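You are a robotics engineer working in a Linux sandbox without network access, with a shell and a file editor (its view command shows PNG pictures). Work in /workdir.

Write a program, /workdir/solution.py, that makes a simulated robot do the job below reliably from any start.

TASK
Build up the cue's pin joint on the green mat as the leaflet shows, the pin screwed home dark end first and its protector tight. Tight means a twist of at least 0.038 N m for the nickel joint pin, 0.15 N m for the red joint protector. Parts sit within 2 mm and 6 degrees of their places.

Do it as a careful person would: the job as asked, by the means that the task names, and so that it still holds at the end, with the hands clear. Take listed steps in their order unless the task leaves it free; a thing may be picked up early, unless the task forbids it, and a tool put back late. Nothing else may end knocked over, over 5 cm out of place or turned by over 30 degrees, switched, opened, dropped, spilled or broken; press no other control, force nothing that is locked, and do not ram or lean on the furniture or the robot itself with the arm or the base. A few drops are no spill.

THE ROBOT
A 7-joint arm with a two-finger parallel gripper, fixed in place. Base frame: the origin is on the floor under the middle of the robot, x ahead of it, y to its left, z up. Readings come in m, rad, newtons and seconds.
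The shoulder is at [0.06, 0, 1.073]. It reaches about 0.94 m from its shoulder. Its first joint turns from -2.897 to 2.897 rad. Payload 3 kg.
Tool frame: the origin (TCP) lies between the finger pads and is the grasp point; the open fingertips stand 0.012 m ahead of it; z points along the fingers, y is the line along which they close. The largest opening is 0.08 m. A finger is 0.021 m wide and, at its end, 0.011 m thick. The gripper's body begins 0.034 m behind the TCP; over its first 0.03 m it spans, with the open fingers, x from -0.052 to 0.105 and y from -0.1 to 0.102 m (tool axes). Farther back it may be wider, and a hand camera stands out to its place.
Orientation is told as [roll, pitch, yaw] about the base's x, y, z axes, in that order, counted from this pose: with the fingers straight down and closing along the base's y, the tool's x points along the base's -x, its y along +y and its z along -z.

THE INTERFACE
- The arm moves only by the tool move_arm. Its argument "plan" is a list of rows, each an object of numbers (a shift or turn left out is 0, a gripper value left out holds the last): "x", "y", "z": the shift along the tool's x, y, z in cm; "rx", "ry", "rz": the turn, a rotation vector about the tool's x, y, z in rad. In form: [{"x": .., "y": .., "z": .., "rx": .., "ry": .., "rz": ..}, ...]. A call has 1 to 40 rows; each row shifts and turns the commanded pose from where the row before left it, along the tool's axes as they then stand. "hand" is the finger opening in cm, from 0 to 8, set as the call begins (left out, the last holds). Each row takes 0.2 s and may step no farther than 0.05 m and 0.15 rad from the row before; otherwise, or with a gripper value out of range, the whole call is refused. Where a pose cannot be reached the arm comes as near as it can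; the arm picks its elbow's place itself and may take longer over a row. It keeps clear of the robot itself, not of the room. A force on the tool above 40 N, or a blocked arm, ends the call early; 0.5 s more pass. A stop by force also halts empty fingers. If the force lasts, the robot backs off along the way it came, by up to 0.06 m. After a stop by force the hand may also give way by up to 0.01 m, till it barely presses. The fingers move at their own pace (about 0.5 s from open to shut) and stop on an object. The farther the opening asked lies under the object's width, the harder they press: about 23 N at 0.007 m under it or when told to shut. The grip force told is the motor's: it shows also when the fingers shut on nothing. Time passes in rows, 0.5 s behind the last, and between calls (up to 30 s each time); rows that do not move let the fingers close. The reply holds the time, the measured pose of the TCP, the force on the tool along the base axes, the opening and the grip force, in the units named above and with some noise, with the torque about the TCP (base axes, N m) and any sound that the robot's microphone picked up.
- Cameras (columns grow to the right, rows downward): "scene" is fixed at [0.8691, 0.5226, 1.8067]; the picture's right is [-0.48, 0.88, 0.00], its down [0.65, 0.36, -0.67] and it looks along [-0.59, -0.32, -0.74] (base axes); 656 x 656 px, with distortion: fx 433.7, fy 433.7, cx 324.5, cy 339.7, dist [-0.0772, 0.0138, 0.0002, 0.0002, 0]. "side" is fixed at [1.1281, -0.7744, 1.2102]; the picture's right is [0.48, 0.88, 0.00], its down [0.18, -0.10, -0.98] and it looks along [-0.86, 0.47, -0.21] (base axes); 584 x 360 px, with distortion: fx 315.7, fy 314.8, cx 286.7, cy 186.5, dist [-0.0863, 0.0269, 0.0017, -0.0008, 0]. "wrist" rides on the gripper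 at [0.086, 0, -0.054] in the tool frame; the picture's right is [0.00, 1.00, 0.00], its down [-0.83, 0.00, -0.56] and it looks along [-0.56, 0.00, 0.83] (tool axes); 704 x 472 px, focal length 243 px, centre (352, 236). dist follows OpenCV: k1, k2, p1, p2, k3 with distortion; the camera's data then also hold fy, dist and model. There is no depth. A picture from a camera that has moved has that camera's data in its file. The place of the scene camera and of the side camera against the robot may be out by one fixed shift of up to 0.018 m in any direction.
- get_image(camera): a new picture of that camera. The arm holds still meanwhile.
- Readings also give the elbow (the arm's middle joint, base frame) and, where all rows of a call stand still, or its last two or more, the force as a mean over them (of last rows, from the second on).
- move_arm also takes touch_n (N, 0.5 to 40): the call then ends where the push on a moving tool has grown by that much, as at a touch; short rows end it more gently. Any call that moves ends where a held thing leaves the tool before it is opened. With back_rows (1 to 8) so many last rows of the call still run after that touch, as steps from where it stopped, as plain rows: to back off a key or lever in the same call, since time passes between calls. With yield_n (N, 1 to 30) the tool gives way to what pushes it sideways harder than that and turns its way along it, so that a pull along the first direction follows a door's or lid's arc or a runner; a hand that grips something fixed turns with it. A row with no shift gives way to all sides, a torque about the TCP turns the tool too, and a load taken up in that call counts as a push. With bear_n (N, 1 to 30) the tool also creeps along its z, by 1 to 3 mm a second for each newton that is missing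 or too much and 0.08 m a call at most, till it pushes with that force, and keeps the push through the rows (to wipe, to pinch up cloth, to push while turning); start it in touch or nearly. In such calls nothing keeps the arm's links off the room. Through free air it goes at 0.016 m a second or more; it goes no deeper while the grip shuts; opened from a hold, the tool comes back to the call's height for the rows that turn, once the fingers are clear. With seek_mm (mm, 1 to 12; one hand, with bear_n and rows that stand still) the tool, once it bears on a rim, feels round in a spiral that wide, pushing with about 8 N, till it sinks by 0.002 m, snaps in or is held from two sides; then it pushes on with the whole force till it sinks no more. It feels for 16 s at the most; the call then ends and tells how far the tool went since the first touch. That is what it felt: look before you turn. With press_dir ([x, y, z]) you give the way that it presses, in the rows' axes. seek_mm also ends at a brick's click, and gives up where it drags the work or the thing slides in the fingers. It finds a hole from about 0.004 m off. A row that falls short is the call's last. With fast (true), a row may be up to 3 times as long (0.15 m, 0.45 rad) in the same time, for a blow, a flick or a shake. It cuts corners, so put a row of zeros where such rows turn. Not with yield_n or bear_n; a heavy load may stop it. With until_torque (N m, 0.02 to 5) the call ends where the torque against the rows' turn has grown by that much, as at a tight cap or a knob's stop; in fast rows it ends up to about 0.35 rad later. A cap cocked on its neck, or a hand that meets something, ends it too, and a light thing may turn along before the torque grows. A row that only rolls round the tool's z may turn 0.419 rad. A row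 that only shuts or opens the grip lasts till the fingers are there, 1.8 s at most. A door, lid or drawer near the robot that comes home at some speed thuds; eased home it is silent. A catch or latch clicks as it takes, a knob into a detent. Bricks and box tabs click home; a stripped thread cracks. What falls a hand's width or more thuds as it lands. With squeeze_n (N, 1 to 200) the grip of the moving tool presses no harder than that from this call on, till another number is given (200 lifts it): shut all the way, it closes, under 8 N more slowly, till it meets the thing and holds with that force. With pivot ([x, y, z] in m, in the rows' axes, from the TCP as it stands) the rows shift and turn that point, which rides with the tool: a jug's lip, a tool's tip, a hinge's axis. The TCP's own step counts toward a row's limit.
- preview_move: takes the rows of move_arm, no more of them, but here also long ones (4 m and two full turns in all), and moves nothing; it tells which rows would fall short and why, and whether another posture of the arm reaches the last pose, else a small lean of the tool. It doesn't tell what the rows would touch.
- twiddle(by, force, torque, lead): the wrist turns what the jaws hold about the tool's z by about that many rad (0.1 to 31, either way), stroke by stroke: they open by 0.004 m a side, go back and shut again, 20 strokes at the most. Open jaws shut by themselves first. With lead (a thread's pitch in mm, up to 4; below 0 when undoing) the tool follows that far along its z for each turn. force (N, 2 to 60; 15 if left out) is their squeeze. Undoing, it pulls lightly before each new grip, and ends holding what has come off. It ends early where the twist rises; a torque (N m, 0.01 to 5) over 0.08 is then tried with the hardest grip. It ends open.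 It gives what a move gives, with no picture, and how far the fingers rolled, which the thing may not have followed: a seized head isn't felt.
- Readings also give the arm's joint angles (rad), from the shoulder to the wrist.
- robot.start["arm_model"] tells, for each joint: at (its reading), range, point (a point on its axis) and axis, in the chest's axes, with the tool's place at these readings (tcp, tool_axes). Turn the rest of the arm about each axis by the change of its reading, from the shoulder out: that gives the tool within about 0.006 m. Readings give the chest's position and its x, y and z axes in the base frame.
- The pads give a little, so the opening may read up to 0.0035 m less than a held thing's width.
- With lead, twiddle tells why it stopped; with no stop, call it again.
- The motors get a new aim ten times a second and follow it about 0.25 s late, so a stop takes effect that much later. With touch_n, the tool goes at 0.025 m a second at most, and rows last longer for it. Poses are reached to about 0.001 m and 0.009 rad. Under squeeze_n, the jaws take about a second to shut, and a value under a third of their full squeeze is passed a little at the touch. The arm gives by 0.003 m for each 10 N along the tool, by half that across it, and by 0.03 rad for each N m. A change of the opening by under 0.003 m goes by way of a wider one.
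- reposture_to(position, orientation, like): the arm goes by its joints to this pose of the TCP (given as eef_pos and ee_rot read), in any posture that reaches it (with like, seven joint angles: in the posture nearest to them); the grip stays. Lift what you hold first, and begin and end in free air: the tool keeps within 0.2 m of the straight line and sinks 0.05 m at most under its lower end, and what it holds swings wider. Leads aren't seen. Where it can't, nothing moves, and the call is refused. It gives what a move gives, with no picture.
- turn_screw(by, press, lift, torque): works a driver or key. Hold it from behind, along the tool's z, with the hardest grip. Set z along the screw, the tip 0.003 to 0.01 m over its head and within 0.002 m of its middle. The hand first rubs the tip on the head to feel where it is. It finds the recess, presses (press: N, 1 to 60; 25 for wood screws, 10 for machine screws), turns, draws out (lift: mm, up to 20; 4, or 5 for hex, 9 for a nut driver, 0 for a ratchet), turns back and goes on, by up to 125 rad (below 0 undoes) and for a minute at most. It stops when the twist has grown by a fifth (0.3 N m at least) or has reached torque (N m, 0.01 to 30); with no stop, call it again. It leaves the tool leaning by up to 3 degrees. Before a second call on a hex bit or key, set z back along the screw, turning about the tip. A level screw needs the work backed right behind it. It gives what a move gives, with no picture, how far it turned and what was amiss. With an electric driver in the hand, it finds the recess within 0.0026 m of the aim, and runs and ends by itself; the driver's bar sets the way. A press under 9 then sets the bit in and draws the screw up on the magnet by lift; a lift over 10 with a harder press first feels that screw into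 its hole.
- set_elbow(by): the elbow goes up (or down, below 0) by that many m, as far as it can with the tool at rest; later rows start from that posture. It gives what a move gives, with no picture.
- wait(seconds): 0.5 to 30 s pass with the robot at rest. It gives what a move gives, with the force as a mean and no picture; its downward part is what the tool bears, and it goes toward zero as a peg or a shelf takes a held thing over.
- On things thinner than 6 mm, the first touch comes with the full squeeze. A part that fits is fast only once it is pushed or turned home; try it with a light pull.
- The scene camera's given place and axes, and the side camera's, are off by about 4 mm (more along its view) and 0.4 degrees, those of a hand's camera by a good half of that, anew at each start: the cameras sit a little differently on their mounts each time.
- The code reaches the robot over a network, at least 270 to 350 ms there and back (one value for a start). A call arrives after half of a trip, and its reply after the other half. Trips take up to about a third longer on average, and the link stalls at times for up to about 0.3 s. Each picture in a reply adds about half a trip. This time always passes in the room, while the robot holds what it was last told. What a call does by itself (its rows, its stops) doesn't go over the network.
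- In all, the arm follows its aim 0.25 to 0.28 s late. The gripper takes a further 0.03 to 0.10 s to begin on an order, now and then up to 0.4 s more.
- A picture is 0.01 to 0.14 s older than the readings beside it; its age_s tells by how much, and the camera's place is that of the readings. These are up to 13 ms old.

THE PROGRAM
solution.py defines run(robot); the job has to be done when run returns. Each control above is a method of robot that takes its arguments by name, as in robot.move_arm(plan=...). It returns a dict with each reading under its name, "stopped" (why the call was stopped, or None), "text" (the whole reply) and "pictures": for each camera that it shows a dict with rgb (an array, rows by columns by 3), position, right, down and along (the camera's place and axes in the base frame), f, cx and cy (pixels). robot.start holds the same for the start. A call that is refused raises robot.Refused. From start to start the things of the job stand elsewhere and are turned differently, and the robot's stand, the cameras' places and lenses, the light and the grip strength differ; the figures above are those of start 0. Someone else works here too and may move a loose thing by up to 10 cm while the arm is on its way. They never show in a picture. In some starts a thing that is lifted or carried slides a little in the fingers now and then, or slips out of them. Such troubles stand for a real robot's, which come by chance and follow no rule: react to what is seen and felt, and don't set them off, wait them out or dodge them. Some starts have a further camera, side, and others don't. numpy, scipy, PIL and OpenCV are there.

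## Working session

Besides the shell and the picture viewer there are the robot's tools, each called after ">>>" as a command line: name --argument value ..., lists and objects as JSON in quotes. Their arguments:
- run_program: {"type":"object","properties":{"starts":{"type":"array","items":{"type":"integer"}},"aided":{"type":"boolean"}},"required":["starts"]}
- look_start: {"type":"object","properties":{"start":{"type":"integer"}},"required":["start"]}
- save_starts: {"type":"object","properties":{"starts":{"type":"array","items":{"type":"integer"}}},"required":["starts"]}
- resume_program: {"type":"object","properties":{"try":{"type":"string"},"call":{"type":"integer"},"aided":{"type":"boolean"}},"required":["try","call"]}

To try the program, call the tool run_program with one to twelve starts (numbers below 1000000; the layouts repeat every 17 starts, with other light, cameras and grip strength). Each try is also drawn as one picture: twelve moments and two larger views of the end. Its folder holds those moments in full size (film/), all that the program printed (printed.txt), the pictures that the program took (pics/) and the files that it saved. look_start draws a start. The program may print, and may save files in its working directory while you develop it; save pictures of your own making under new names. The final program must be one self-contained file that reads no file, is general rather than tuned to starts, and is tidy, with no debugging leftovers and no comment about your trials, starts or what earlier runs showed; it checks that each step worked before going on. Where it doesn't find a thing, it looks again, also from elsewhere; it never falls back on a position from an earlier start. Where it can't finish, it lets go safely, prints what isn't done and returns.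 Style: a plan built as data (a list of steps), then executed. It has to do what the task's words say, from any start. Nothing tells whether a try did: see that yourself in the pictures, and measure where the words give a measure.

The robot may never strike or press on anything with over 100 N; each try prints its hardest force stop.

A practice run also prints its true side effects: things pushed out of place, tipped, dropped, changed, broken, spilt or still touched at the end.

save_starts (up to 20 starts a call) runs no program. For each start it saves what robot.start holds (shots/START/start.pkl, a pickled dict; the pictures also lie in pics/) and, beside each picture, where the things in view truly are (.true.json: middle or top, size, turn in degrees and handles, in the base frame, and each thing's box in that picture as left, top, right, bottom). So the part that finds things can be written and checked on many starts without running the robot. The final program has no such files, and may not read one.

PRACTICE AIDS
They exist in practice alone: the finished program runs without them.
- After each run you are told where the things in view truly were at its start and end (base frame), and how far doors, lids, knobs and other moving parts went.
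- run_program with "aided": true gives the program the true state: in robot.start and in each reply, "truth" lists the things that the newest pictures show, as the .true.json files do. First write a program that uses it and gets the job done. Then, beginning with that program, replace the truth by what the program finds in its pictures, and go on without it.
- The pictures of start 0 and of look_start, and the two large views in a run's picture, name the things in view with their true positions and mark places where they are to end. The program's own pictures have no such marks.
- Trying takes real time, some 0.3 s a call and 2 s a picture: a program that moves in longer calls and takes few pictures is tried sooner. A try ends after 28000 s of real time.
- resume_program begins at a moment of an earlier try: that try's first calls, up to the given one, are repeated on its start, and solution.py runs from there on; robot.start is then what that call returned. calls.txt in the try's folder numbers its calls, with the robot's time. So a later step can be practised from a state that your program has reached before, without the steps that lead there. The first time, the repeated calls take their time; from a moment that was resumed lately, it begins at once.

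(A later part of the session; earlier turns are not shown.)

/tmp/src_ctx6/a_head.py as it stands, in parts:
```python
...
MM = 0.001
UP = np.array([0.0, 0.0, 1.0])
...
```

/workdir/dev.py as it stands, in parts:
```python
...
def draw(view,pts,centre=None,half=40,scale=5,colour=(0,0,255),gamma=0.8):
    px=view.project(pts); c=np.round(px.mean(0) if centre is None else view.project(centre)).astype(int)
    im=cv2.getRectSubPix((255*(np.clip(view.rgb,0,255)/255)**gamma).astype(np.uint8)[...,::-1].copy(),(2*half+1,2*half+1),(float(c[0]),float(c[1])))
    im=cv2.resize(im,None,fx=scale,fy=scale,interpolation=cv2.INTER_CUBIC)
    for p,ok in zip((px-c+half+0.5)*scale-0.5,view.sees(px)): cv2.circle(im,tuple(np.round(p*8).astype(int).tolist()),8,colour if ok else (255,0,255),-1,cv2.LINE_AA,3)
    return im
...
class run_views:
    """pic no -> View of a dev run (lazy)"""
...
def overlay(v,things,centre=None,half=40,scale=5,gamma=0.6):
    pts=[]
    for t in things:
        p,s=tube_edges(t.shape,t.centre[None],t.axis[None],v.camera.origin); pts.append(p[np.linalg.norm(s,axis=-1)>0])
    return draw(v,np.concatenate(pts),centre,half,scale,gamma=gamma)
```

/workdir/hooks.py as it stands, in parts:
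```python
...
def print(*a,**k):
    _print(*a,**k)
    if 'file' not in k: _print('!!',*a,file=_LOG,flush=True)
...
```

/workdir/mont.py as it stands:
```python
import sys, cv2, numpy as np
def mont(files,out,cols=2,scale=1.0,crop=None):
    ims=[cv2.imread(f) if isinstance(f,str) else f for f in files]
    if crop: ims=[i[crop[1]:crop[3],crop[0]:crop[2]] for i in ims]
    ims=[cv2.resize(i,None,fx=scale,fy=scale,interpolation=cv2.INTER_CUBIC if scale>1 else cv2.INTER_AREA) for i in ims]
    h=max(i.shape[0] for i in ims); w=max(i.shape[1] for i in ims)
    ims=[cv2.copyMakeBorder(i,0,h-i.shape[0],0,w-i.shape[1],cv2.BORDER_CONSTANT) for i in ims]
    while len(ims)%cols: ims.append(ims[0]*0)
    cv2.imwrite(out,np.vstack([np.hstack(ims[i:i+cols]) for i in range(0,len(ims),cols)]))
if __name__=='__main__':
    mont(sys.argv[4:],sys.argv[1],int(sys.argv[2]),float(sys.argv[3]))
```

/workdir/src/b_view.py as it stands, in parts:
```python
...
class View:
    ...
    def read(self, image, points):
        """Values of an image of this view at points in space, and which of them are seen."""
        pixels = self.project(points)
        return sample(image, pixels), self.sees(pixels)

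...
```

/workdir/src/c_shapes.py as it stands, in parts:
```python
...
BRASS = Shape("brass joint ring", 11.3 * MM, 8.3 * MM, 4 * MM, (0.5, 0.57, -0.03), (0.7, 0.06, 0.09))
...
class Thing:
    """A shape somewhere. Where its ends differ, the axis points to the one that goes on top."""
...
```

>>> run_program --starts '[34,38,48,39,40,43,46,47,49]' --aided true

```text
start 34: the program ran to its end; ended at 921 s after 336 calls; force stops 0; side effects: none; picture: runs/027_start34/film.png
truly, at the start (base frame, m): purple stitch ring middle [0.395, 0.512, 0.743], turned 178.0 degrees; cream joint collar middle [0.259, 0.496, 0.753], turned 34.0 degrees; nickel joint pin middle [0.371, 0.453, 0.788], turned 0.0 degrees; red joint protector middle [0.39, 0.389, 0.751], turned -180.0 degrees; screw-in bumper middle [0.61, 0.583, 0.875], turned 0.0 degrees; joint parts board middle [0.29, 0.453, 0.755], turned 0.0 degrees; cream butt cap middle [0.61, 0.583, 0.872], turned 0.0 degrees; red trim ring middle [0.61, 0.583, 0.858], turned 0.0 degrees; black stitch ring middle [0.61, 0.583, 0.853], turned 0.0 degrees; cracked sleeve middle [0.61, 0.583, 0.818], turned 0.0 degrees; sleeve middle [0.715, 0.458, 0.772], turned 0.0 degrees
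truly, at the end (base frame, m): purple stitch ring middle [0.29, 0.603, 0.799], turned 177.0 degrees; brass joint ring middle [0.29, 0.603, 0.804], turned 133.0 degrees; cream joint collar middle [0.29, 0.603, 0.814], turned 44.0 degrees; red joint protector middle [0.29, 0.603, 0.847], turned -126.0 degrees; joint parts board middle [0.29, 0.453, 0.755], turned 0.0 degrees; screw-in bumper middle [0.61, 0.583, 0.875], turned 0.0 degrees; cream butt cap middle [0.61, 0.583, 0.872], turned 0.0 degrees; blue chalk box middle [0.04, 0.478, 0.751], turned 8.0 degrees; cracked sleeve middle [0.61, 0.583, 0.818], turned 0.0 degrees; green tip tin middle [0.04, 0.573, 0.748], turned -6.0 degrees; pin joint leaflet middle [0.246, 0.857, 0.873], turned 7.0 degrees; white mailer right inner wall middle [-0.062, 0.5, 0.741], turned to 0.0 degrees (shut 90.0, open 0.0)
truly, parts that move: white mailer right inner wall turns from 90 (shut) to 0 (open) degrees: 0 at the start, 0 to 0 on the way, 0 at the end; white mailer right wall top turns from 90 (shut) to 0 (open) degrees: 0 at the start, 0 to 0 on the way, 0 at the end; white mailer right outer wall turns from 90 (shut) to 0 (open) degrees: -0 at the start, -0 to -0 on the way, -0 at the end; white mailer right front ear turns from 90 (shut) to 0 (open) degrees: -0 at the start, -0 to -0 on the way, -0 at the end; white mailer right back ear turns from 90 (shut) to 0 (open) degrees: 0 at the start, 0 to 0 on the way, 0 at the end; white mailer right lid wing turns from 90 (shut) to 0 (open) degrees: 0 at the start, 0 to 0 on the way, 0 at the end; white mailer front wall turns from 90 (shut) to 0 (open) degrees: 0 at the start, 0 to 0 on the way, 0 at the end; white mailer back wall turns from 90 (shut) to 0 (open) degrees: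 -0 at the start, -0 to -0 on the way, -0 at the end
The pin joint is built.

start 38: the program ran to its end; ended at 1049 s after 341 calls; force stops 0; side effects: none; picture: runs/027_start38/film.png
truly, at the start (base frame, m): black joint ring middle [0.059, 0.384, 0.742], turned -104.0 degrees; purple stitch ring middle [0.081, 0.527, 0.749], turned -130.0 degrees; brass joint ring middle [0.197, 0.517, 0.752], turned -83.0 degrees; cream joint collar middle [0.288, 0.564, 0.751], turned 2.0 degrees; nickel joint pin middle [0.329, 0.508, 0.788], turned -1.0 degrees; red joint protector middle [0.341, 0.393, 0.764], turned 137.0 degrees; blue chalk box middle [-0.06, 0.478, 0.751], turned 8.0 degrees; green tip tin middle [-0.06, 0.573, 0.748], turned -6.0 degrees; white mailer right inner wall middle [-0.162, 0.5, 0.741], turned to 0.0 degrees (shut 90.0, open 0.0); white mailer right wall top middle [-0.195, 0.5, 0.741], turned to 0.0 degrees (shut 90.0, open 0.0); white mailer right outer wall middle [-0.228, 0.5, 0.741], turned to -0.0 degrees (shut 90.0, open 0.0); white mailer right front ear middle [-0.238, 0.417, 0.741], turned to -0.0 degrees (shut 90.0, open 0.0); white mailer right back ear middle [-0.238, 0.583, 0.741], turned to 0.0 degrees (shut 90.0, open 0.0)
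truly, at the end (base frame, m): black joint ring middle [0.19, 0.603, 0.794], turned -95.0 degrees; purple stitch ring middle [0.19, 0.603, 0.799], turned 140.0 degrees; brass joint ring middle [0.19, 0.603, 0.804], turned 46.0 degrees; cream joint collar middle [0.19, 0.603, 0.814], turned 60.0 degrees; red joint protector middle [0.19, 0.603, 0.847], turned 162.0 degrees; joint parts board middle [0.248, 0.505, 0.755], turned 1.0 degrees; screw-in bumper middle [0.51, 0.583, 0.875], turned 0.0 degrees; cream butt cap middle [0.51, 0.583, 0.872], turned 0.0 degrees; blue chalk box middle [-0.06, 0.478, 0.751], turned 8.0 degrees; cracked sleeve middle [0.51, 0.583, 0.818], turned 0.0 degrees; pin joint leaflet middle [0.12, 0.811, 0.873], turned 4.0 degrees; green tip tin middle [-0.06, 0.573, 0.748], turned -6.0 degrees; white mailer right inner wall middle [-0.162, 0.5, 0.741], turned to 0.0 degrees (shut 90.0, open 0.0)
truly, parts that move: white mailer right inner wall turns from 90 (shut) to 0 (open) degrees: 0 at the start, 0 to 0 on the way, 0 at the end; white mailer right wall top turns from 90 (shut) to 0 (open) degrees: 0 at the start, 0 to 0 on the way, 0 at the end; white mailer right outer wall turns from 90 (shut) to 0 (open) degrees: -0 at the start, -0 to -0 on the way, -0 at the end; white mailer right front ear turns from 90 (shut) to 0 (open) degrees: -0 at the start, -0 to -0 on the way, -0 at the end; white mailer right back ear turns from 90 (shut) to 0 (open) degrees: 0 at the start, 0 to 0 on the way, 0 at the end; white mailer right lid wing turns from 90 (shut) to 0 (open) degrees: 0 at the start, 0 to 0 on the way, 0 at the end; white mailer front wall turns from 90 (shut) to 0 (open) degrees: 0 at the start, 0 to 0 on the way, 0 at the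 end; white mailer back wall turns from 90 (shut) to 0 (open) degrees: -0 at the start, -0 to -0 on the way, -0 at the end
put on the black joint ring: the black joint ring is no longer where it was
put on the brass joint ring: the hand met something on its way down
The pin joint is built.

start 48: the program ran to its end; ended at 929 s after 299 calls; force stops 0; side effects: none; picture: runs/027_start48/film.png
truly, at the start (base frame, m): black joint ring middle [0.038, 0.437, 0.742], turned -81.0 degrees; purple stitch ring middle [0.32, 0.419, 0.743], turned 85.0 degrees; brass joint ring middle [0.241, 0.467, 0.749], turned -141.0 degrees; cream joint collar middle [0.022, 0.417, 0.748], turned -68.0 degrees; nickel joint pin middle [0.271, 0.503, 0.788], turned 0.0 degrees; red joint protector middle [0.359, 0.581, 0.764], turned 168.0 degrees; joint parts board middle [0.19, 0.503, 0.755], turned 0.0 degrees; blue chalk box middle [-0.06, 0.528, 0.751], turned 8.0 degrees; green tip tin middle [-0.06, 0.623, 0.748], turned -6.0 degrees
truly, at the end (base frame, m): purple stitch ring middle [0.19, 0.653, 0.799], turned 102.0 degrees; brass joint ring middle [0.19, 0.653, 0.804], turned -136.0 degrees; cream joint collar middle [0.19, 0.653, 0.814], turned -105.0 degrees; nickel joint pin middle [0.19, 0.653, 0.822], turned 8.0 degrees; red joint protector middle [0.19, 0.653, 0.847], turned 176.0 degrees; joint parts board middle [0.191, 0.503, 0.755], turned 0.0 degrees; screw-in bumper middle [0.51, 0.633, 0.875], turned 0.0 degrees; cream butt cap middle [0.51, 0.633, 0.872], turned 0.0 degrees; blue chalk box middle [-0.06, 0.528, 0.751], turned 8.0 degrees; cracked sleeve middle [0.51, 0.633, 0.818], turned 0.0 degrees; green tip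 tin middle [-0.06, 0.623, 0.748], turned -6.0 degrees; pin joint leaflet middle [0.135, 0.904, 0.873], turned 5.0 degrees; white mailer right inner wall middle [-0.162, 0.55, 0.741], turned to 0.0 degrees (shut 90.0, open 0.0)
truly, parts that move: white mailer right inner wall turns from 90 (shut) to 0 (open) degrees: 0 at the start, 0 to 0 on the way, 0 at the end; white mailer right wall top turns from 90 (shut) to 0 (open) degrees: 0 at the start, 0 to 0 on the way, 0 at the end; white mailer right outer wall turns from 90 (shut) to 0 (open) degrees: -0 at the start, -0 to -0 on the way, -0 at the end; white mailer right front ear turns from 90 (shut) to 0 (open) degrees: -0 at the start, -0 to -0 on the way, -0 at the end; white mailer right back ear turns from 90 (shut) to 0 (open) degrees: 0 at the start, 0 to 0 on the way, 0 at the end; white mailer right lid wing turns from 90 (shut) to 0 (open) degrees: 0 at the start, 0 to 0 on the way, 0 at the end; white mailer front wall turns from 90 (shut) to 0 (open) degrees: 0 at the start, 0 to 0 on the way, 0 at the end; white mailer back wall turns from 90 (shut) to 0 (open) degrees: -0 at the start, -0 to -0 on the way, -0 at the end
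put on the black joint ring: the black joint ring is not to be seen
put in the pin, dark end first: the nickel joint pin is no longer where it was
The pin joint is built.

start 39: the program ran to its end; ended at 834 s after 269 calls; force stops 0; side effects: none; picture: runs/027_start39/film.png
truly, at the start (base frame, m): purple stitch ring middle [0.508, 0.553, 0.743], turned 41.0 degrees; brass joint ring middle [0.293, 0.448, 0.742], turned 118.0 degrees; cream joint collar middle [0.306, 0.584, 0.748], turned 36.0 degrees; nickel joint pin middle [0.458, 0.507, 0.788], turned -2.0 degrees; red joint protector middle [0.478, 0.71, 0.764], turned -87.0 degrees; joint parts board middle [0.377, 0.509, 0.755], turned -2.0 degrees; blue chalk box middle [0.14, 0.528, 0.751], turned 8.0 degrees; green tip tin middle [0.14, 0.623, 0.748], turned -6.0 degrees; screw-in bumper middle [0.71, 0.633, 0.875], turned 0.0 degrees; cream butt cap middle [0.71, 0.633, 0.872], turned 0.0 degrees
truly, at the end (base frame, m): purple stitch ring middle [0.39, 0.653, 0.799], turned 40.0 degrees; brass joint ring middle [0.39, 0.653, 0.804], turned 112.0 degrees; cream joint collar middle [0.39, 0.653, 0.814], turned 28.0 degrees; red joint protector middle [0.39, 0.653, 0.847], turned 176.0 degrees; joint parts board middle [0.377, 0.509, 0.755], turned -2.0 degrees; screw-in bumper middle [0.71, 0.633, 0.875], turned 0.0 degrees; cream butt cap middle [0.71, 0.633, 0.872], turned 0.0 degrees; blue chalk box middle [0.14, 0.528, 0.751], turned 8.0 degrees; green tip tin middle [0.14, 0.623, 0.748], turned -6.0 degrees; cracked sleeve middle [0.71, 0.633, 0.818], turned 0.0 degrees; white mailer right inner wall middle [0.038, 0.55, 0.741], turned to 0.0 degrees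 (shut 90.0, open 0.0); pin joint leaflet middle [0.313, 0.951, 0.873], turned -3.0 degrees
truly, parts that move: white mailer right inner wall turns from 90 (shut) to 0 (open) degrees: 0 at the start, 0 to 0 on the way, 0 at the end; white mailer right wall top turns from 90 (shut) to 0 (open) degrees: 0 at the start, 0 to 0 on the way, 0 at the end; white mailer right outer wall turns from 90 (shut) to 0 (open) degrees: -0 at the start, -0 to -0 on the way, -0 at the end; white mailer right front ear turns from 90 (shut) to 0 (open) degrees: -0 at the start, -0 to -0 on the way, -0 at the end; white mailer right back ear turns from 90 (shut) to 0 (open) degrees: 0 at the start, 0 to 0 on the way, 0 at the end; white mailer right lid wing turns from 90 (shut) to 0 (open) degrees: 0 at the start, 0 to 0 on the way, 0 at the end; white mailer front wall turns from 90 (shut) to 0 (open) degrees: 0 at the start, 0 to 0 on the way, 0 at the end; white mailer back wall turns from 90 (shut) to 0 (open) degrees: -0 at the start, -0 to -0 on the way, -0 at the end
The pin joint is built.

start 40: the program ran to its end; ended at 860 s after 286 calls; force stops 0; side effects: none; picture: runs/027_start40/film.png
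truly, at the start (base frame, m): black joint ring middle [0.602, 0.274, 0.742], turned -140.0 degrees; purple stitch ring middle [0.404, 0.284, 0.743], turned 5.0 degrees; brass joint ring middle [0.692, 0.084, 0.742], turned -113.0 degrees; cream joint collar middle [0.546, 0.347, 0.748], turned 79.0 degrees; nickel joint pin middle [0.59, 0.189, 0.788], turned -45.0 degrees; red joint protector middle [0.818, 0.235, 0.764], turned -116.0 degrees; joint parts board middle [0.532, 0.246, 0.755], turned -45.0 degrees
truly, at the end (base frame, m): black joint ring middle [0.667, 0.328, 0.794], turned -140.0 degrees; purple stitch ring middle [0.667, 0.328, 0.799], turned 3.0 degrees; brass joint ring middle [0.667, 0.328, 0.804], turned -36.0 degrees; cream joint collar middle [0.667, 0.328, 0.814], turned 70.0 degrees; red joint protector middle [0.667, 0.328, 0.847], turned -108.0 degrees; joint parts board middle [0.532, 0.246, 0.755], turned -45.0 degrees; cream butt cap middle [0.879, 0.087, 0.872], turned -45.0 degrees; blue chalk box middle [0.402, 0.416, 0.751], turned -37.0 degrees; cracked sleeve middle [0.879, 0.087, 0.818], turned -45.0 degrees; green tip tin middle [0.469, 0.483, 0.748], turned -51.0 degrees; pin joint leaflet middle [0.803, 0.537, 0.873], turned -33.0 degrees; white mailer right inner wall middle [0.345, 0.503, 0.741], turned to 0.0 degrees (shut 90.0, open 0.0)
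truly, parts that move: white mailer right inner wall turns from 90 (shut) to 0 (open) degrees: 0 at the start, 0 to 0 on the way, 0 at the end; white mailer right wall top turns from 90 (shut) to 0 (open) degrees: 0 at the start, 0 to 0 on the way, 0 at the end; white mailer right outer wall turns from 90 (shut) to 0 (open) degrees: -0 at the start, -0 to -0 on the way, -0 at the end; white mailer right front ear turns from 90 (shut) to 0 (open) degrees: -0 at the start, -0 to -0 on the way, -0 at the end; white mailer right back ear turns from 90 (shut) to 0 (open) degrees: 0 at the start, 0 to 0 on the way, 0 at the end; white mailer right lid wing turns from 90 (shut) to 0 (open) degrees: 0 at the start, 0 to 0 on the way, 0 at the end; white mailer front wall turns from 90 (shut) to 0 (open) degrees: 0 at the start, 0 to 0 on the way, 0 at the end; white mailer back wall turns from 90 (shut) to 0 (open) degrees: -0 at the start, -0 to -0 on the way, -0 at the end
put on the purple stitch ring: the purple stitch ring is no longer where it was
The pin joint is built.

start 43: the program ran to its end; ended at 917 s after 305 calls; force stops 0; side effects: none; picture: runs/027_start43/film.png
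truly, at the start (base frame, m): cream joint collar middle [0.45, 0.667, 0.748], turned -84.0 degrees; nickel joint pin middle [0.39, 0.585, 0.788], turned -4.0 degrees; red joint protector middle [0.258, 0.508, 0.764], turned -90.0 degrees; joint parts board middle [0.31, 0.591, 0.755], turned -4.0 degrees; screw-in bumper middle [0.61, 0.733, 0.875], turned 0.0 degrees; cream butt cap middle [0.61, 0.733, 0.872], turned 0.0 degrees; red trim ring middle [0.61, 0.733, 0.858], turned 0.0 degrees; black stitch ring middle [0.61, 0.733, 0.853], turned 0.0 degrees; cracked sleeve middle [0.61, 0.733, 0.818], turned 0.0 degrees
truly, at the end (base frame, m): purple stitch ring middle [0.29, 0.753, 0.799], turned 167.0 degrees; brass joint ring middle [0.29, 0.753, 0.804], turned 139.0 degrees; cream joint collar middle [0.29, 0.753, 0.814], turned -69.0 degrees; red joint protector middle [0.29, 0.753, 0.847], turned -76.0 degrees; joint parts board middle [0.31, 0.591, 0.755], turned -4.0 degrees; pin joint leaflet middle [0.226, 0.932, 0.873], turned 18.0 degrees; cream butt cap middle [0.61, 0.733, 0.872], turned 0.0 degrees; blue chalk box middle [0.04, 0.628, 0.751], turned 8.0 degrees; green tip tin middle [0.04, 0.723, 0.748], turned -6.0 degrees; cracked sleeve middle [0.61, 0.733, 0.818], turned 0.0 degrees; white mailer right inner wall middle [-0.062, 0.65, 0.741], turned to 0.0 degrees (shut 90.0, open 0.0)
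truly, parts that move: white mailer right inner wall turns from 90 (shut) to 0 (open) degrees: 0 at the start, 0 to 0 on the way, 0 at the end; white mailer right wall top turns from 90 (shut) to 0 (open) degrees: 0 at the start, 0 to 0 on the way, 0 at the end; white mailer right outer wall turns from 90 (shut) to 0 (open) degrees: -0 at the start, -0 to -0 on the way, -0 at the end; white mailer right front ear turns from 90 (shut) to 0 (open) degrees: -0 at the start, -0 to -0 on the way, -0 at the end; white mailer right back ear turns from 90 (shut) to 0 (open) degrees: 0 at the start, 0 to 0 on the way, 0 at the end; white mailer right lid wing turns from 90 (shut) to 0 (open) degrees: 0 at the start, 0 to 0 on the way, 0 at the end; white mailer front wall turns from 90 (shut) to 0 (open) degrees: 0 at the start, 0 to 0 on the way, 0 at the end
put on the purple stitch ring: the purple stitch ring is no longer where it was
The pin joint is built.

start 46: the program ran to its end; ended at 978 s after 356 calls; force stops 0; side effects: none; picture: runs/027_start46/film.png
truly, at the start (base frame, m): black joint ring middle [0.468, 0.431, 0.742], turned 111.0 degrees; purple stitch ring middle [0.212, 0.429, 0.743], turned 2.0 degrees; brass joint ring middle [0.42, 0.572, 0.742], turned 102.0 degrees; cream joint collar middle [0.34, 0.48, 0.758], turned 105.0 degrees; nickel joint pin middle [0.464, 0.508, 0.788], turned -1.0 degrees; red joint protector middle [0.519, 0.624, 0.764], turned -21.0 degrees
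truly, at the end (base frame, m): purple stitch ring middle [0.39, 0.653, 0.799], turned -90.0 degrees; brass joint ring middle [0.39, 0.653, 0.804], turned 89.0 degrees; cream joint collar middle [0.39, 0.653, 0.814], turned 66.0 degrees; red joint protector middle [0.39, 0.653, 0.847], turned -12.0 degrees; joint parts board middle [0.382, 0.509, 0.755], turned -1.0 degrees; blue chalk box middle [0.14, 0.528, 0.751], turned 8.0 degrees; cream butt cap middle [0.71, 0.633, 0.872], turned 0.0 degrees; green tip tin middle [0.14, 0.623, 0.748], turned -6.0 degrees; cracked sleeve middle [0.71, 0.633, 0.818], turned 0.0 degrees; pin joint leaflet middle [0.321, 0.889, 0.873], turned -18.0 degrees; white mailer right inner wall middle [0.038, 0.55, 0.741], turned to 0.0 degrees (shut 90.0, open 0.0)
truly, parts that move: white mailer right inner wall turns from 90 (shut) to 0 (open) degrees: 0 at the start, 0 to 0 on the way, 0 at the end; white mailer right outer wall turns from 90 (shut) to 0 (open) degrees: -0 at the start, -0 to -0 on the way, -0 at the end; white mailer right front ear turns from 90 (shut) to 0 (open) degrees: -0 at the start, -0 to -0 on the way, -0 at the end; white mailer right back ear turns from 90 (shut) to 0 (open) degrees: 0 at the start, 0 to 0 on the way, 0 at the end; white mailer right lid wing turns from 90 (shut) to 0 (open) degrees: 0 at the start, 0 to 0 on the way, 0 at the end; white mailer right wall top turns from 90 (shut) to 0 (open) degrees: 0 at the start, 0 to 0 on the way, 0 at the end; white mailer front wall turns from 90 (shut) to 0 (open) degrees: 0 at the start, 0 to 0 on the way, 0 at the end; white mailer back wall turns from 90 (shut) to 0 (open) degrees: -0 at the start, -0 to -0 on the way, -0 at the end
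put on the purple stitch ring: the purple stitch ring is no longer where it was
put on the cream collar: the hand did not get to its goal
let go: the hand did not get to its goal
The pin joint is built.

start 47: the program ran to its end; ended at 850 s after 277 calls; force stops 0; side effects: none; picture: runs/027_start47/film.png
truly, at the start (base frame, m): black joint ring middle [0.376, 0.378, 0.742], turned 96.0 degrees; purple stitch ring middle [0.11, 0.414, 0.743], turned 123.0 degrees; brass joint ring middle [0.19, 0.465, 0.752], turned 72.0 degrees; cream joint collar middle [0.426, 0.377, 0.748], turned 132.0 degrees; nickel joint pin middle [0.371, 0.453, 0.788], turned 0.0 degrees; red joint protector middle [0.282, 0.521, 0.764], turned -42.0 degrees; joint parts board middle [0.29, 0.453, 0.755], turned 0.0 degrees; screw-in bumper middle [0.61, 0.583, 0.875], turned 0.0 degrees; cream butt cap middle [0.61, 0.583, 0.872], turned 0.0 degrees; red trim ring middle [0.61, 0.583, 0.858], turned 0.0 degrees; black stitch ring middle [0.61, 0.583, 0.853], turned 0.0 degrees; cracked sleeve middle [0.61, 0.583, 0.818], turned 0.0 degrees
truly, at the end (base frame, m): black joint ring middle [0.29, 0.603, 0.794], turned 59.0 degrees; purple stitch ring middle [0.29, 0.603, 0.799], turned -179.0 degrees; brass joint ring middle [0.29, 0.603, 0.804], turned 5.0 degrees; cream joint collar middle [0.29, 0.603, 0.814], turned -132.0 degrees; nickel joint pin middle [0.29, 0.603, 0.822], turned 16.0 degrees; red joint protector middle [0.29, 0.603, 0.847], turned -29.0 degrees; joint parts board middle [0.29, 0.452, 0.755], turned 0.0 degrees; screw-in bumper middle [0.61, 0.583, 0.875], turned 0.0 degrees; cream butt cap middle [0.61, 0.583,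 0.872], turned 0.0 degrees; blue chalk box middle [0.04, 0.478, 0.751], turned 8.0 degrees; green tip tin middle [0.04, 0.573, 0.748], turned -6.0 degrees; cracked sleeve middle [0.61, 0.583, 0.818], turned 0.0 degrees; pin joint leaflet middle [0.216, 0.858, 0.873], turned 16.0 degrees; white mailer right inner wall middle [-0.062, 0.5, 0.741], turned to 0.0 degrees (shut 90.0, open 0.0)
truly, parts that move: white mailer right inner wall turns from 90 (shut) to 0 (open) degrees: 0 at the start, 0 to 0 on the way, 0 at the end; white mailer right wall top turns from 90 (shut) to 0 (open) degrees: 0 at the start, 0 to 0 on the way, 0 at the end; white mailer right outer wall turns from 90 (shut) to 0 (open) degrees: -0 at the start, -0 to -0 on the way, -0 at the end; white mailer right front ear turns from 90 (shut) to 0 (open) degrees: -0 at the start, -0 to -0 on the way, -0 at the end; white mailer right back ear turns from 90 (shut) to 0 (open) degrees: 0 at the start, 0 to 0 on the way, 0 at the end; white mailer right lid wing turns from 90 (shut) to 0 (open) degrees: 0 at the start, 0 to 0 on the way, 0 at the end; white mailer front wall turns from 90 (shut) to 0 (open) degrees: 0 at the start, 0 to 0 on the way, 0 at the end
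put on the cream collar: the cream joint collar is not to be seen
The pin joint is built.

start 49: the program ran to its end; ended at 896 s after 306 calls; force stops 0; side effects: none; picture: runs/027_start49/film.png
truly, at the start (base frame, m): black joint ring middle [0.334, 0.483, 0.742], turned -36.0 degrees; purple stitch ring middle [0.3, 0.598, 0.748], turned 111.0 degrees; cream joint collar middle [0.229, 0.604, 0.752], turned -41.0 degrees; nickel joint pin middle [0.413, 0.554, 0.788], turned -2.0 degrees; red joint protector middle [0.229, 0.727, 0.764], turned 84.0 degrees; joint parts board middle [0.332, 0.557, 0.755], turned -2.0 degrees
truly, at the end (base frame, m): black joint ring middle [0.34, 0.703, 0.794], turned -20.0 degrees; purple stitch ring middle [0.34, 0.703, 0.799], turned 106.0 degrees; brass joint ring middle [0.34, 0.703, 0.804], turned 162.0 degrees; cream joint collar middle [0.34, 0.703, 0.814], turned -46.0 degrees; red joint protector middle [0.34, 0.703, 0.847], turned 74.0 degrees; joint parts board middle [0.332, 0.557, 0.755], turned -2.0 degrees; cream butt cap middle [0.66, 0.683, 0.872], turned 0.0 degrees; blue chalk box middle [0.09, 0.578, 0.751], turned 8.0 degrees; green tip tin middle [0.09, 0.673, 0.748], turned -6.0 degrees; cracked sleeve middle [0.66, 0.683, 0.818], turned 0.0 degrees; pin joint leaflet middle [0.288, 0.975, 0.873], turned 5.0 degrees; white mailer right inner wall middle [-0.012, 0.6, 0.741], turned to 0.0 degrees (shut 90.0, open 0.0)
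truly, parts that move: white mailer right inner wall turns from 90 (shut) to 0 (open) degrees: 0 at the start, 0 to 0 on the way, 0 at the end; white mailer right wall top turns from 90 (shut) to 0 (open) degrees: 0 at the start, 0 to 0 on the way, 0 at the end; white mailer right outer wall turns from 90 (shut) to 0 (open) degrees: -0 at the start, -0 to -0 on the way, -0 at the end; white mailer right front ear turns from 90 (shut) to 0 (open) degrees: -0 at the start, -0 to -0 on the way, -0 at the end; white mailer right back ear turns from 90 (shut) to 0 (open) degrees: 0 at the start, 0 to 0 on the way, 0 at the end; white mailer right lid wing turns from 90 (shut) to 0 (open) degrees: 0 at the start, 0 to 0 on the way, 0 at the end; white mailer front wall turns from 90 (shut) to 0 (open) degrees: 0 at the start, 0 to 0 on the way, 0 at the end; white mailer back wall turns from 90 (shut) to 0 (open) degrees: -0 at the start, -0 to -0 on the way, -0 at the end
put on the brass joint ring: a move was stopped (stopped in row 18: the held thing left the tool; the commanded pose is now the measured one)
The pin joint is built.
```

```bash
cd /workdir; cp -r src /tmp/src_027; python summ.py 027; grep -h "BRIGHT\|DARK" runs/027_start34/log.txt | tr '\n' ' '
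```

```text
027_start34:
  black sc0.80 e0.5 dn0.8 h(1.0 -0.1) m(-0.3 -0.6) m(0.1 -0.3) s2:-0.6 AT0.97
  purpl sc0.74 e0.6 dn0.4 h(-0.2 -0.6) m(-0.2 -1.0) m(-1.2 -0.3) m(0.3 0.1) m(-3.9 -0.3) m(4.4 -0.2) h(-1.0 0.4) m(-1.1 -0.4) s2:-0.2 AT0.57
  brass sc0.81 e1.0 dn-1.5 h(-1.1 -0.5) m(-0.3 -1.0) s2:-0.1 AT0.36
  cream sc0.68 tilt34/31 e0.6 lean-26 dn1.6 h(-2.6 0.7) m(-1.3 -0.7) s2:7.1 s2:6.8 s4:6.3 s8:5.1 AT0.79
  pin sc0.56 e1.1 h(-0.8 1.6) m(-0.9 -0.7) m(-0.6 -0.2) m(-0.4 -0.6) s2:-0.1 C0.48/10.2 scr C0.51/-1.8 tig C0.51/-2.5
  prote sc0.77 tilt90/90 e0.6 dark-0.15 lean24 dn-0.8 h(6.3 0.3) m(-2.0 -0.9) m(6.2 2.8) s2:-0.4 C0.75/8.0 scr C0.76/-2.0 tig C0.76/-2.5 DONE real 968 cpu 36 mb 261
027_start38:
  black sc0.81 e0.7 !!the black joint ring is no longer where it was
  black sc0.82 e1.2 dn-0.2 h(-0.2 1.2) s2:-0.3 AT0.79
  purpl sc0.61 tilt40/40 e1.6 lean-35 dn-2.8 h(-2.4 1.7) m(-0.5 -0.3) s2:1.1 AT0.65
  brass sc0.70 e0.6 room1.2 !!the hand met something on its way down
  brass AF0.09 sc0.66 e0.3 room0.6 dn-0.8 h(-1.8 0.6) s2:0.8 AT0.42
  cream sc0.76 tilt90/90 e0.7 MK dn0.7 SETDOWN dn-0.3 sc0.76 tilt90/90 e1.1 lean24 room3.6 dn0.2 h(1.7 -0.1) m(-0.2 -0.1) m(-0.3 0.1) m(-0.5 -0.7) m(-0.6 -0.1) s2:1.4 AT0.80
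  pin sc0.57 e1.0 h(0.1 1.8) s2:0.4 C0.52/9.4 scr C0.52/-0.5 tig C0.50/-3.5
  prote sc0.78 e0.4 h(-1.0 -0.7) s2:-0.3 C0.76/8.1 scr C0.77/-2.3 tig C0.78/-2.0 DONE real 1023 cpu 78 mb 261
027_start39:
  black sc0.76 e1.3 dn1.5 h(-0.6 0.3) s2:0.8 AT1.07
  purpl sc0.75 e0.5 room3.9 dn0.2 h(0.0 0.7) m(-1.5 -0.2) m(-0.8 0.2) s2:2.0 s2:2.0 s4:2.0 s8:1.9 AT0.62
  brass sc0.89 e0.8 dn0.8 h(-0.9 0.2) m(-1.7 -0.4) s2:1.4 AT0.40
  cream sc0.86 e1.0 dn0.8 h(1.5 -1.0) s2:1.6 AT0.70
  pin sc0.58 e1.7 h(-1.3 1.6) m(-0.7 -0.4) s2:0.7 C0.52/10.7 scr C0.51/-0.8 tig C0.51/0.9
  prote sc0.81 e1.1 lean-20 h(-0.2 0.2) s2:-0.7 C0.74/8.5 scr C0.79/-1.5 tig C0.77/-1.3 DONE real 832 cpu 32 mb 261
027_start40:
  black sc0.84 e0.9 dn-1.4 h(-0.8 2.1) m(-1.0 -0.6) m(-1.5 -0.2) s2:-0.1 AT1.02
  purpl sc0.82 e0.6 !!the purple stitch ring is no longer where it was
  purpl sc0.76 e0.6 dn-0.2 h(1.0 -2.4) s2:1.8 AT0.67
  brass sc0.68 e0.3 dn-1.0 h(-1.9 1.5) m(-1.8 -0.1) s2:0.6 AT0.39
  cream sc0.86 e0.7 dn0.5 h(-0.2 -0.2) s2:-0.0 AT0.76
  pin sc0.57 e2.1 h(1.9 0.3) m(-0.8 0.1) s2:0.2 C0.53/7.6 scr C0.55/-0.1 tig C0.56/0.3
  prote sc0.78 e0.9 h(-1.0 0.5) s2:-0.6 C0.82/8.2 scr C0.77/-2.4 tig C0.83/-2.8 DONE real 831 cpu 43 mb 261
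027_start43:
  black sc0.78 e0.7 dn-0.8 h(-0.7 0.9) s2:0.2 AT0.84
  purpl sc0.76 e0.3 !!the purple stitch ring is no longer where it was
  purpl sc0.75 e0.4 dn0.3 h(-1.2 -0.7) m(-1.5 0.2) m(1.0 -0.2) m(-1.2 0.4) m(-1.3 0.1) m(2.9 -0.3) h(-0.8 0.1) s2:0.3 AT0.69
  brass sc0.88 e0.2 dn0.6 h(-1.4 0.7) s2:-0.7 AT0.32
  cream sc0.86 e0.4 dn0.2 h(-0.3 -1.7) m(-0.6 0.1) s2:0.8 AT0.97
  pin sc0.55 e1.1 h(0.0 -0.6) m(-0.2 0.8) s2:0.9 C0.49/7.3 scr C0.50/-2.3 tig C0.49/-1.2
  prote sc0.74 e1.2 h(-0.6 0.3) s2:-1.3 C0.73/8.7 scr C0.77/-2.8 tig C0.78/-2.7 DONE real 948 cpu 49 mb 261
027_start46:
  black sc0.77 e0.5 dn0.2 h(-1.8 1.3) m(-2.1 0.2) m(-0.9 0.4) s2:1.2 AT0.99
  purpl sc0.70 e1.7 !!the purple stitch ring is no longer where it was
  purpl sc0.68 e0.8 dn1.0 h(-0.5 -1.2) s2:1.6 AT0.57
  brass sc0.84 e1.4 dn1.8 h(-0.8 -0.9) m(-0.5 0.4) s2:0.6 AT0.29
  cream sc0.76 e0.9 dn0.5 h(-1.8 0.4) m(-0.9 0.6) m(-1.5 0.2) m(-7.1 0.4) s2:10.0 m(-12.4 -0.0) !!the hand did not get to its goal !!the hand did not get to its goal SETDOWN dn2.1
  cream AF0.10 sc0.83 e1.0 dn0.0 h(-0.8 1.1) m(-2.0 0.5) s2:-0.2 AT0.62
  pin sc0.56 e1.5 h(-1.2 0.8) m(-0.6 1.8) s2:0.4 C0.47/10.1 scr C0.46/-1.8 tig C0.46/-1.6
  prote sc0.78 e1.3 h(-1.4 0.4) s2:-0.6 C0.74/8.5 scr C0.77/-2.1 tig C0.76/-3.4 DONE real 1007 cpu 55 mb 259
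027_start47:
  black sc0.65 e1.2 dn1.9 h(-1.3 0.5) s2:1.1 AT0.79
  purpl sc0.61 e1.2 dn-0.3 h(-2.4 -0.4) m(-2.0 0.9) s2:2.9 s2:2.9 s4:2.8 s8:2.7 AT0.46
  brass sc0.49 e0.9 dn-0.5 h(-0.1 0.1) s2:-0.0 AT0.26
  cream sc0.10 e77.3 sc0.10 e76.9 !!the cream joint collar is not to be seen
  cream sc0.62 e1.0 dn0.1 h(-2.9 0.5) m(-1.1 0.9) s2:0.8 AT0.68
  pin sc0.48 e1.8 h(-0.5 0.9) s2:1.5 C0.44/9.9 scr C0.45/-1.2 tig C0.44/-0.3
  prote sc0.74 e1.2 h(-1.9 -1.3) s2:0.6 C0.69/8.1 scr C0.73/-2.1 tig C0.70/-1.7 DONE real 876 cpu 42 mb 261
027_start48:
  black sc0.33 e98.4 sc0.34 e191.6 sc0.32 e242.7 !!the black joint ring is not to be seen
  black sc0.79 e0.4 dn0.1 h(-0.1 -0.6) s2:0.5 AT0.87
  purpl sc0.79 e0.1 dn-0.4 h(0.3 -0.6) s2:0.4 AT0.65
  brass sc0.68 tilt44/45 e1.8 lean27 dn0.6 h(1.2 -1.2) s2:0.9 AT0.44
  cream sc0.78 e0.3 dn1.2 h(0.3 1.0) s2:0.7 AT0.83
  pin sc0.57 e1.2 !!the nickel joint pin is no longer where it was
  pin sc0.60 e1.0 h(1.1 -0.5) m(-2.9 -0.4) m(1.5 -0.1) s2:-1.0 C0.53/8.0 scr C0.53/-2.8 tig C0.54/-1.5
  prote sc0.77 e1.1 h(-0.6 -0.9) s2:-1.3 C0.75/7.5 scr C0.77/-2.8 tig C0.77/-2.7 DONE real 891 cpu 60 mb 262
027_start49:
  black sc0.84 e1.0 dn2.0 h(-0.2 0.3) s2:0.5 AT0.97
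  purpl sc0.69 tilt32/32 e0.9 lean-21 dn2.3 h(-0.6 -0.6) m(-2.6 0.8) m(1.7 0.5) s2:0.5 AT0.68
  brass sc0.71 e0.6 dn0.7 <<#114 heard: thud | stopped in row 18: the held thing left the >> !!a move was stopped (stopped in row 18: the held thing left the tool; t
  brass AF0.10 sc0.91 e1.2 dn0.7 h(-1.5 0.9) s2:0.2 AT0.41
  cream sc0.76 tilt33/31 e1.2 lean-32 dn1.2 h(-1.8 0.5) m(-0.5 0.4) m(-0.1 0.1) s2:-0.6 AT0.72
  pin sc0.59 e1.8 h(-0.3 -0.4) m(0.4 0.5) s2:-0.0 C0.55/9.5 scr C0.53/-0.9 tig C0.54/-1.4
  prote sc0.80 e0.6 h(-2.3 -0.3) s2:0.9 C0.76/8.0 scr C0.79/-0.6 tig C0.81/-2.4 DONE real 903 cpu 43 mb 262
  BRIGHT 1 -0.61   BRIGHT 1 -0.72   BRIGHT 1 -0.91   BRIGHT 1 -1.16   DARK -0.15 
```

```bash
cd /workdir && awk '/STEP put on the cream/{n++} n==1' runs/027_start46/log.txt | sed -n '14,52p' | cut -c1-175 | grep -v ONE; grep -h "black" runs/027_start48/log.txt | head -7 | cut -c1-150;  grep -h "brass" runs/027_start47/log.txt | head -5 | cut -c1-150; grep -h "CLOSE.*red" runs/027_start34/log.txt
```

```text
  DOWN 0.5
    #165 mv3 hand=0 t382 p 339.9 479.2 762.6 r 0.00 0.00 1.44 F 0.1 0.2 0.3 M 0.01 w 21.1 g 34 
    #166 mv10 t385 p 339.9 479.4 869.7 r 0.00 0.00 1.44 F -1.2 0.5 0.0 M -0.03 w 21.1 g 35 
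  HELD [ 0.  -0.   4.4] pitch -0.0
  POSE [389.1 652.5 818.2]  yaw 0.21 lean -0 w 33 low 0 cost 0.0 room 5.0
    #168 mv8 t387 p 389.5 653.3 868.0 r -0.00 0.00 1.31 F -0.2 -0.2 -0.1 M 0.01 w 21.1 g 36 
  HELD [-2.4  0.   4.4] pitch -0.0
  TRUE in hand [-0.6  0.7  4. ] tilt 0 centre [0.389, 0.654, 0.864]
    #170 mv7 touch_n=3 t390 p 388.8 650.0 846.1 r -0.00 0.00 1.31 F -0.6 -0.1 0.6 M 0.00 w 21.1 g 35 
    #171 mv2 t392 p 389.3 650.1 846.2 r 0.00 -0.00 1.31 F 0.2 -0.2 0.4 M -0.01 w 21.1 g 35 
    #172 mv15 touch_n=1.5 t394 p 389.1 649.7 835.8 r 0.00 -0.00 1.31 F -0.1 -0.1 0.4 M 0.03 w 21.1 g 35 stopped in row 10: TOUCH
    #173 mv10 bear_n=2 yield_n=1 t397 p 389.1 649.3 835.8 r 0.00 -0.01 1.31 F -0.1 -0.3 2.1 M -0.01 w 21.1 g 35 
  SINK 2 over rest 17.6
  MISS pic 43 [-0.9  0.6] held [-3.2  0.   5. ]
    #175 mv3 t399 p 387.0 648.6 841.0 r 0.00 -0.00 1.31 F -0.7 0.3 0.2 M 0.02 w 21.1 g 35 
  OFFER cream [0. 0.] False
    #176 mv2 t400 p 388.0 650.9 841.1 r 0.00 -0.00 1.31 F -0.5 -0.2 -0.4 M 0.00 w 21.1 g 34 
    #177 mv12 touch_n=1.5 t402 p 388.2 649.9 834.3 r 0.00 -0.00 1.31 F 0.2 1.3 0.1 M -0.01 w 21.1 g 35 stopped in row 7: TOUCH
    #178 mv10 bear_n=2 yield_n=1 t405 p 390.1 651.1 834.3 r 0.00 -0.00 1.31 F 0.5 1.1 2.0 M -0.03 w 21.1 g 35 
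  SINK 2 over rest 15.5
  MISS pic 44 [-1.5  0.2] held [-0.7 -0.   3.1]
    #180 mv3 t407 p 389.3 650.5 839.3 r 0.00 -0.00 1.31 F -0.3 0.7 0.0 M 0.02 w 21.1 g 35 
  OFFER cream [0. 0.] False
    #181 mv2 t408 p 387.9 651.6 840.2 r 0.00 0.01 1.30 F 0.1 0.1 0.1 M -0.02 w 21.1 g 35 
    #182 mv12 touch_n=1.5 t412 p 390.4 652.9 826.5 r 0.00 0.01 1.30 F -0.3 -0.6 0.3 M -0.01 w 21.1 g 35 
  MISS pic 45 [-7.1  0.4] held [ 5.6 -0.  -1.8]
    #184 mv3 t414 p 389.5 652.7 830.0 r 0.00 0.01 1.30 F -0.1 -0.6 0.1 M 0.04 w 21.1 g 35 
  OFFER cream [0. 0.] False
    #185 mv2 t415 p 390.4 653.6 830.1 r -0.01 0.00 1.31 F -2.8 -11.1 1.2 M 0.02 w 21.0 g 35 
    #186 mv10 touch_n=1.5 t416 p 390.2 653.5 829.8 r -0.01 0.00 1.31 F 0.4 -1.7 -0.4 M 0.02 w 21.0 g 35 stopped in row 2: TOUCH
    #187 mv10 bear_n=2 yield_n=1 t419 p 389.8 653.1 822.6 r -0.01 0.00 1.31 F -0.2 -0.9 0.4 M -0.01 w 21.0 g 35 
    #188 mv10 bear_n=2 yield_n=1 t422 p 390.1 652.7 822.0 r -0.01 0.00 1.31 F -0.3 -0.4 1.8 M -0.02 w 21.0 g 35 
  SINK 2 over rest 10.0
  MISS pic 46 [-12.4  -0. ] held [12.  -0.  -6.6]
    #190 mv3 t424 p 389.7 653.7 829.0 r -0.01 0.00 1.31 F 0.5 -0.9 0.4 M 0.05 w 21.0 g 35 
  OFFER cream [-1.  0.] False
    #191 mv2 t425 p 390.8 656.7 826.5 r 0.00 0.02 1.31 F -11.5 -30.6 5.9 M -0.03 w 21.0 g 35 
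STEP put on the black joint ring real 104 cpu 20
  CLOSE pic 14 black [109.8 503.5 752. ] tilt 0 sc 0.33 err [71.8 66.5 10. ] ttilt 0 rating 0.33
  CLOSE pic 16 black [217.1 504.4 752. ] tilt 0 sc 0.34 err [179.1  67.4  10. ] ttilt 0 rating 0.34
  CLOSE pic 18 black [271.6 502.  752. ] tilt 0 sc 0.32 err [233.6  65.   10. ] ttilt 0 rating 0.32
!! put on the black joint ring: the black joint ring is not to be seen
STEP put on the black joint ring real 130 cpu 21
   black [ 38.4 436.9 742. ] tilt 0 sc 0.83 err [ 0.4 -0.1 -0. ] ttilt 0 ['0.83', '0.83', '0.83', '0.35']
STEP put on the brass joint ring real 254 cpu 23
  CLOSE pic 25 brass [190.2 464.6 751.2] tilt 0 sc 0.49 err [ 0.2 -0.4 -0.8] ttilt 0 rating 0.49
  ONE pic 26 brass [188.9 465.6 751.2] tilt 0 sc 0.54 err [-1.1  0.6 -0.8] ttilt 0 moved [-1.3  1.   0. ]
  ONE pic 27 brass [289.7 603.6 858.3] tilt 0 sc 0.56 err [ 0.7  0.6 -0.7] ttilt 0 moved [0.3 1.3 0. ]
  ONE pic 27 brass [289.4 601.6 859.7] tilt 0 sc 0.55 err [ 0.4 -1.4  0.7] ttilt 0 moved [-0.1 -0.7  1.4]
  CLOSE pic 60 red [390.3 389.5 750.9] tilt 90 sc 0.77 err [ 0.3  0.5 -0.1] ttilt 90 rating 0.77
```

```bash
cd /workdir && grep -A6 "^SURVEY" runs/027_start48/log.txt | head -14 | cut -c1-150; cat > /tmp/b2.py <<'EOF'
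exec(open('/workdir/dev.py').read())
V=run_views('runs/027_start34'); ims=[]
c=np.array([390.3,389.5,750.9])*MM
for k in (58,59,60,61):
    v=V[k]; ims.append(draw(v,c[None],c,half=36,scale=4,gamma=0.7)); print(k,(v.camera.origin-c)*1000)
V=run_views('runs/027_start47'); t=Thing(BRASS,np.array([190.2,464.6,751.2])*MM,UP)
im2=[overlay(V[k],[t],half=36,scale=4,gamma=1) for k in (6,24,25,26)]
cv2.imwrite('v/b2.png',np.vstack([np.hstack(ims),np.hstack(im2)]))
EOF
python /tmp/b2.py
```

```text
SURVEY pic 23 station [190.1 653.5 740. ] cue [189.5 652.7 740.5] board [   0.1 -150.5   -0. ] mount [ 87.1  -1.  -53.3]
   red [358.6 581.  764. ] tilt 0 sc 0.81 err [-0.4 -0.  -0. ] ttilt 0 ['0.81', '0.49', '0.49', '0.45']
   cream [ 22.2 416.8 748. ] tilt 0 sc 0.77 err [ 0.2 -0.2 -0. ] ttilt 0 ['0.77', '0.48', '0.47', '0.45']
   purple [319.9 418.9 743. ] tilt 0 sc 0.74 err [-0.1 -0.1 -0. ] ttilt 0 ['0.74', '0.74', '0.74', '0.51']
   brass [241.2 467.5 749.1] tilt 26 sc 0.53 err [0.2 0.5 0.1] ttilt 45 ['0.50', '0.46', '0.35', '0.33']
   black [ 38.4 436.9 742. ] tilt 0 sc 0.83 err [ 0.4 -0.1 -0. ] ttilt 0 ['0.83', '0.83', '0.83', '0.35']
   nickel [270.8 503.1 787. ] tilt 0 sc 0.55 err [-0.2  0.1 -1. ] ttilt 0 ['0.55']
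--
SURVEY pic 52 station [190.1 653.5 740. ] cue [189.5 652.7 740.5] board [  -0.3 -150.9   -0. ] mount [ 87.1  -1.  -53.3]
   red [359.  580.5 764. ] tilt 0 sc 0.81 err [-0.  -0.5 -0. ] ttilt 0 ['0.81', '0.48', '0.48', '0.44']
   nickel [271.2 503.  787. ] tilt 0 sc 0.54 err [ 0.2 -0.  -1. ] ttilt 0 ['0.54']
    #189 mv15 t480 p 252.8 489.2 901.3 r -0.00 0.00 0.68 F 0.3 -0.3 0.2 M -0.01 w 80.0 g 0 
    #191 mv19 t486 p 286.3 486.0 901.1 r 0.00 0.00 2.27 F 0.1 -0.2 0.0 M 0.01 w 80.0 g 0 
  CLOSE pic 54 nickel [270.8 502.9 787. ] tilt 0 sc 0.60 err [-0.2 -0.1 -1. ] ttilt 0 rating 0.60
58 [   0.7  -109.67  201.56]
59 [112.89   0.8  202.64]
60 [ 50.06 100.25 201.94]
61 [ -2.84 -99.32  49.24]
```

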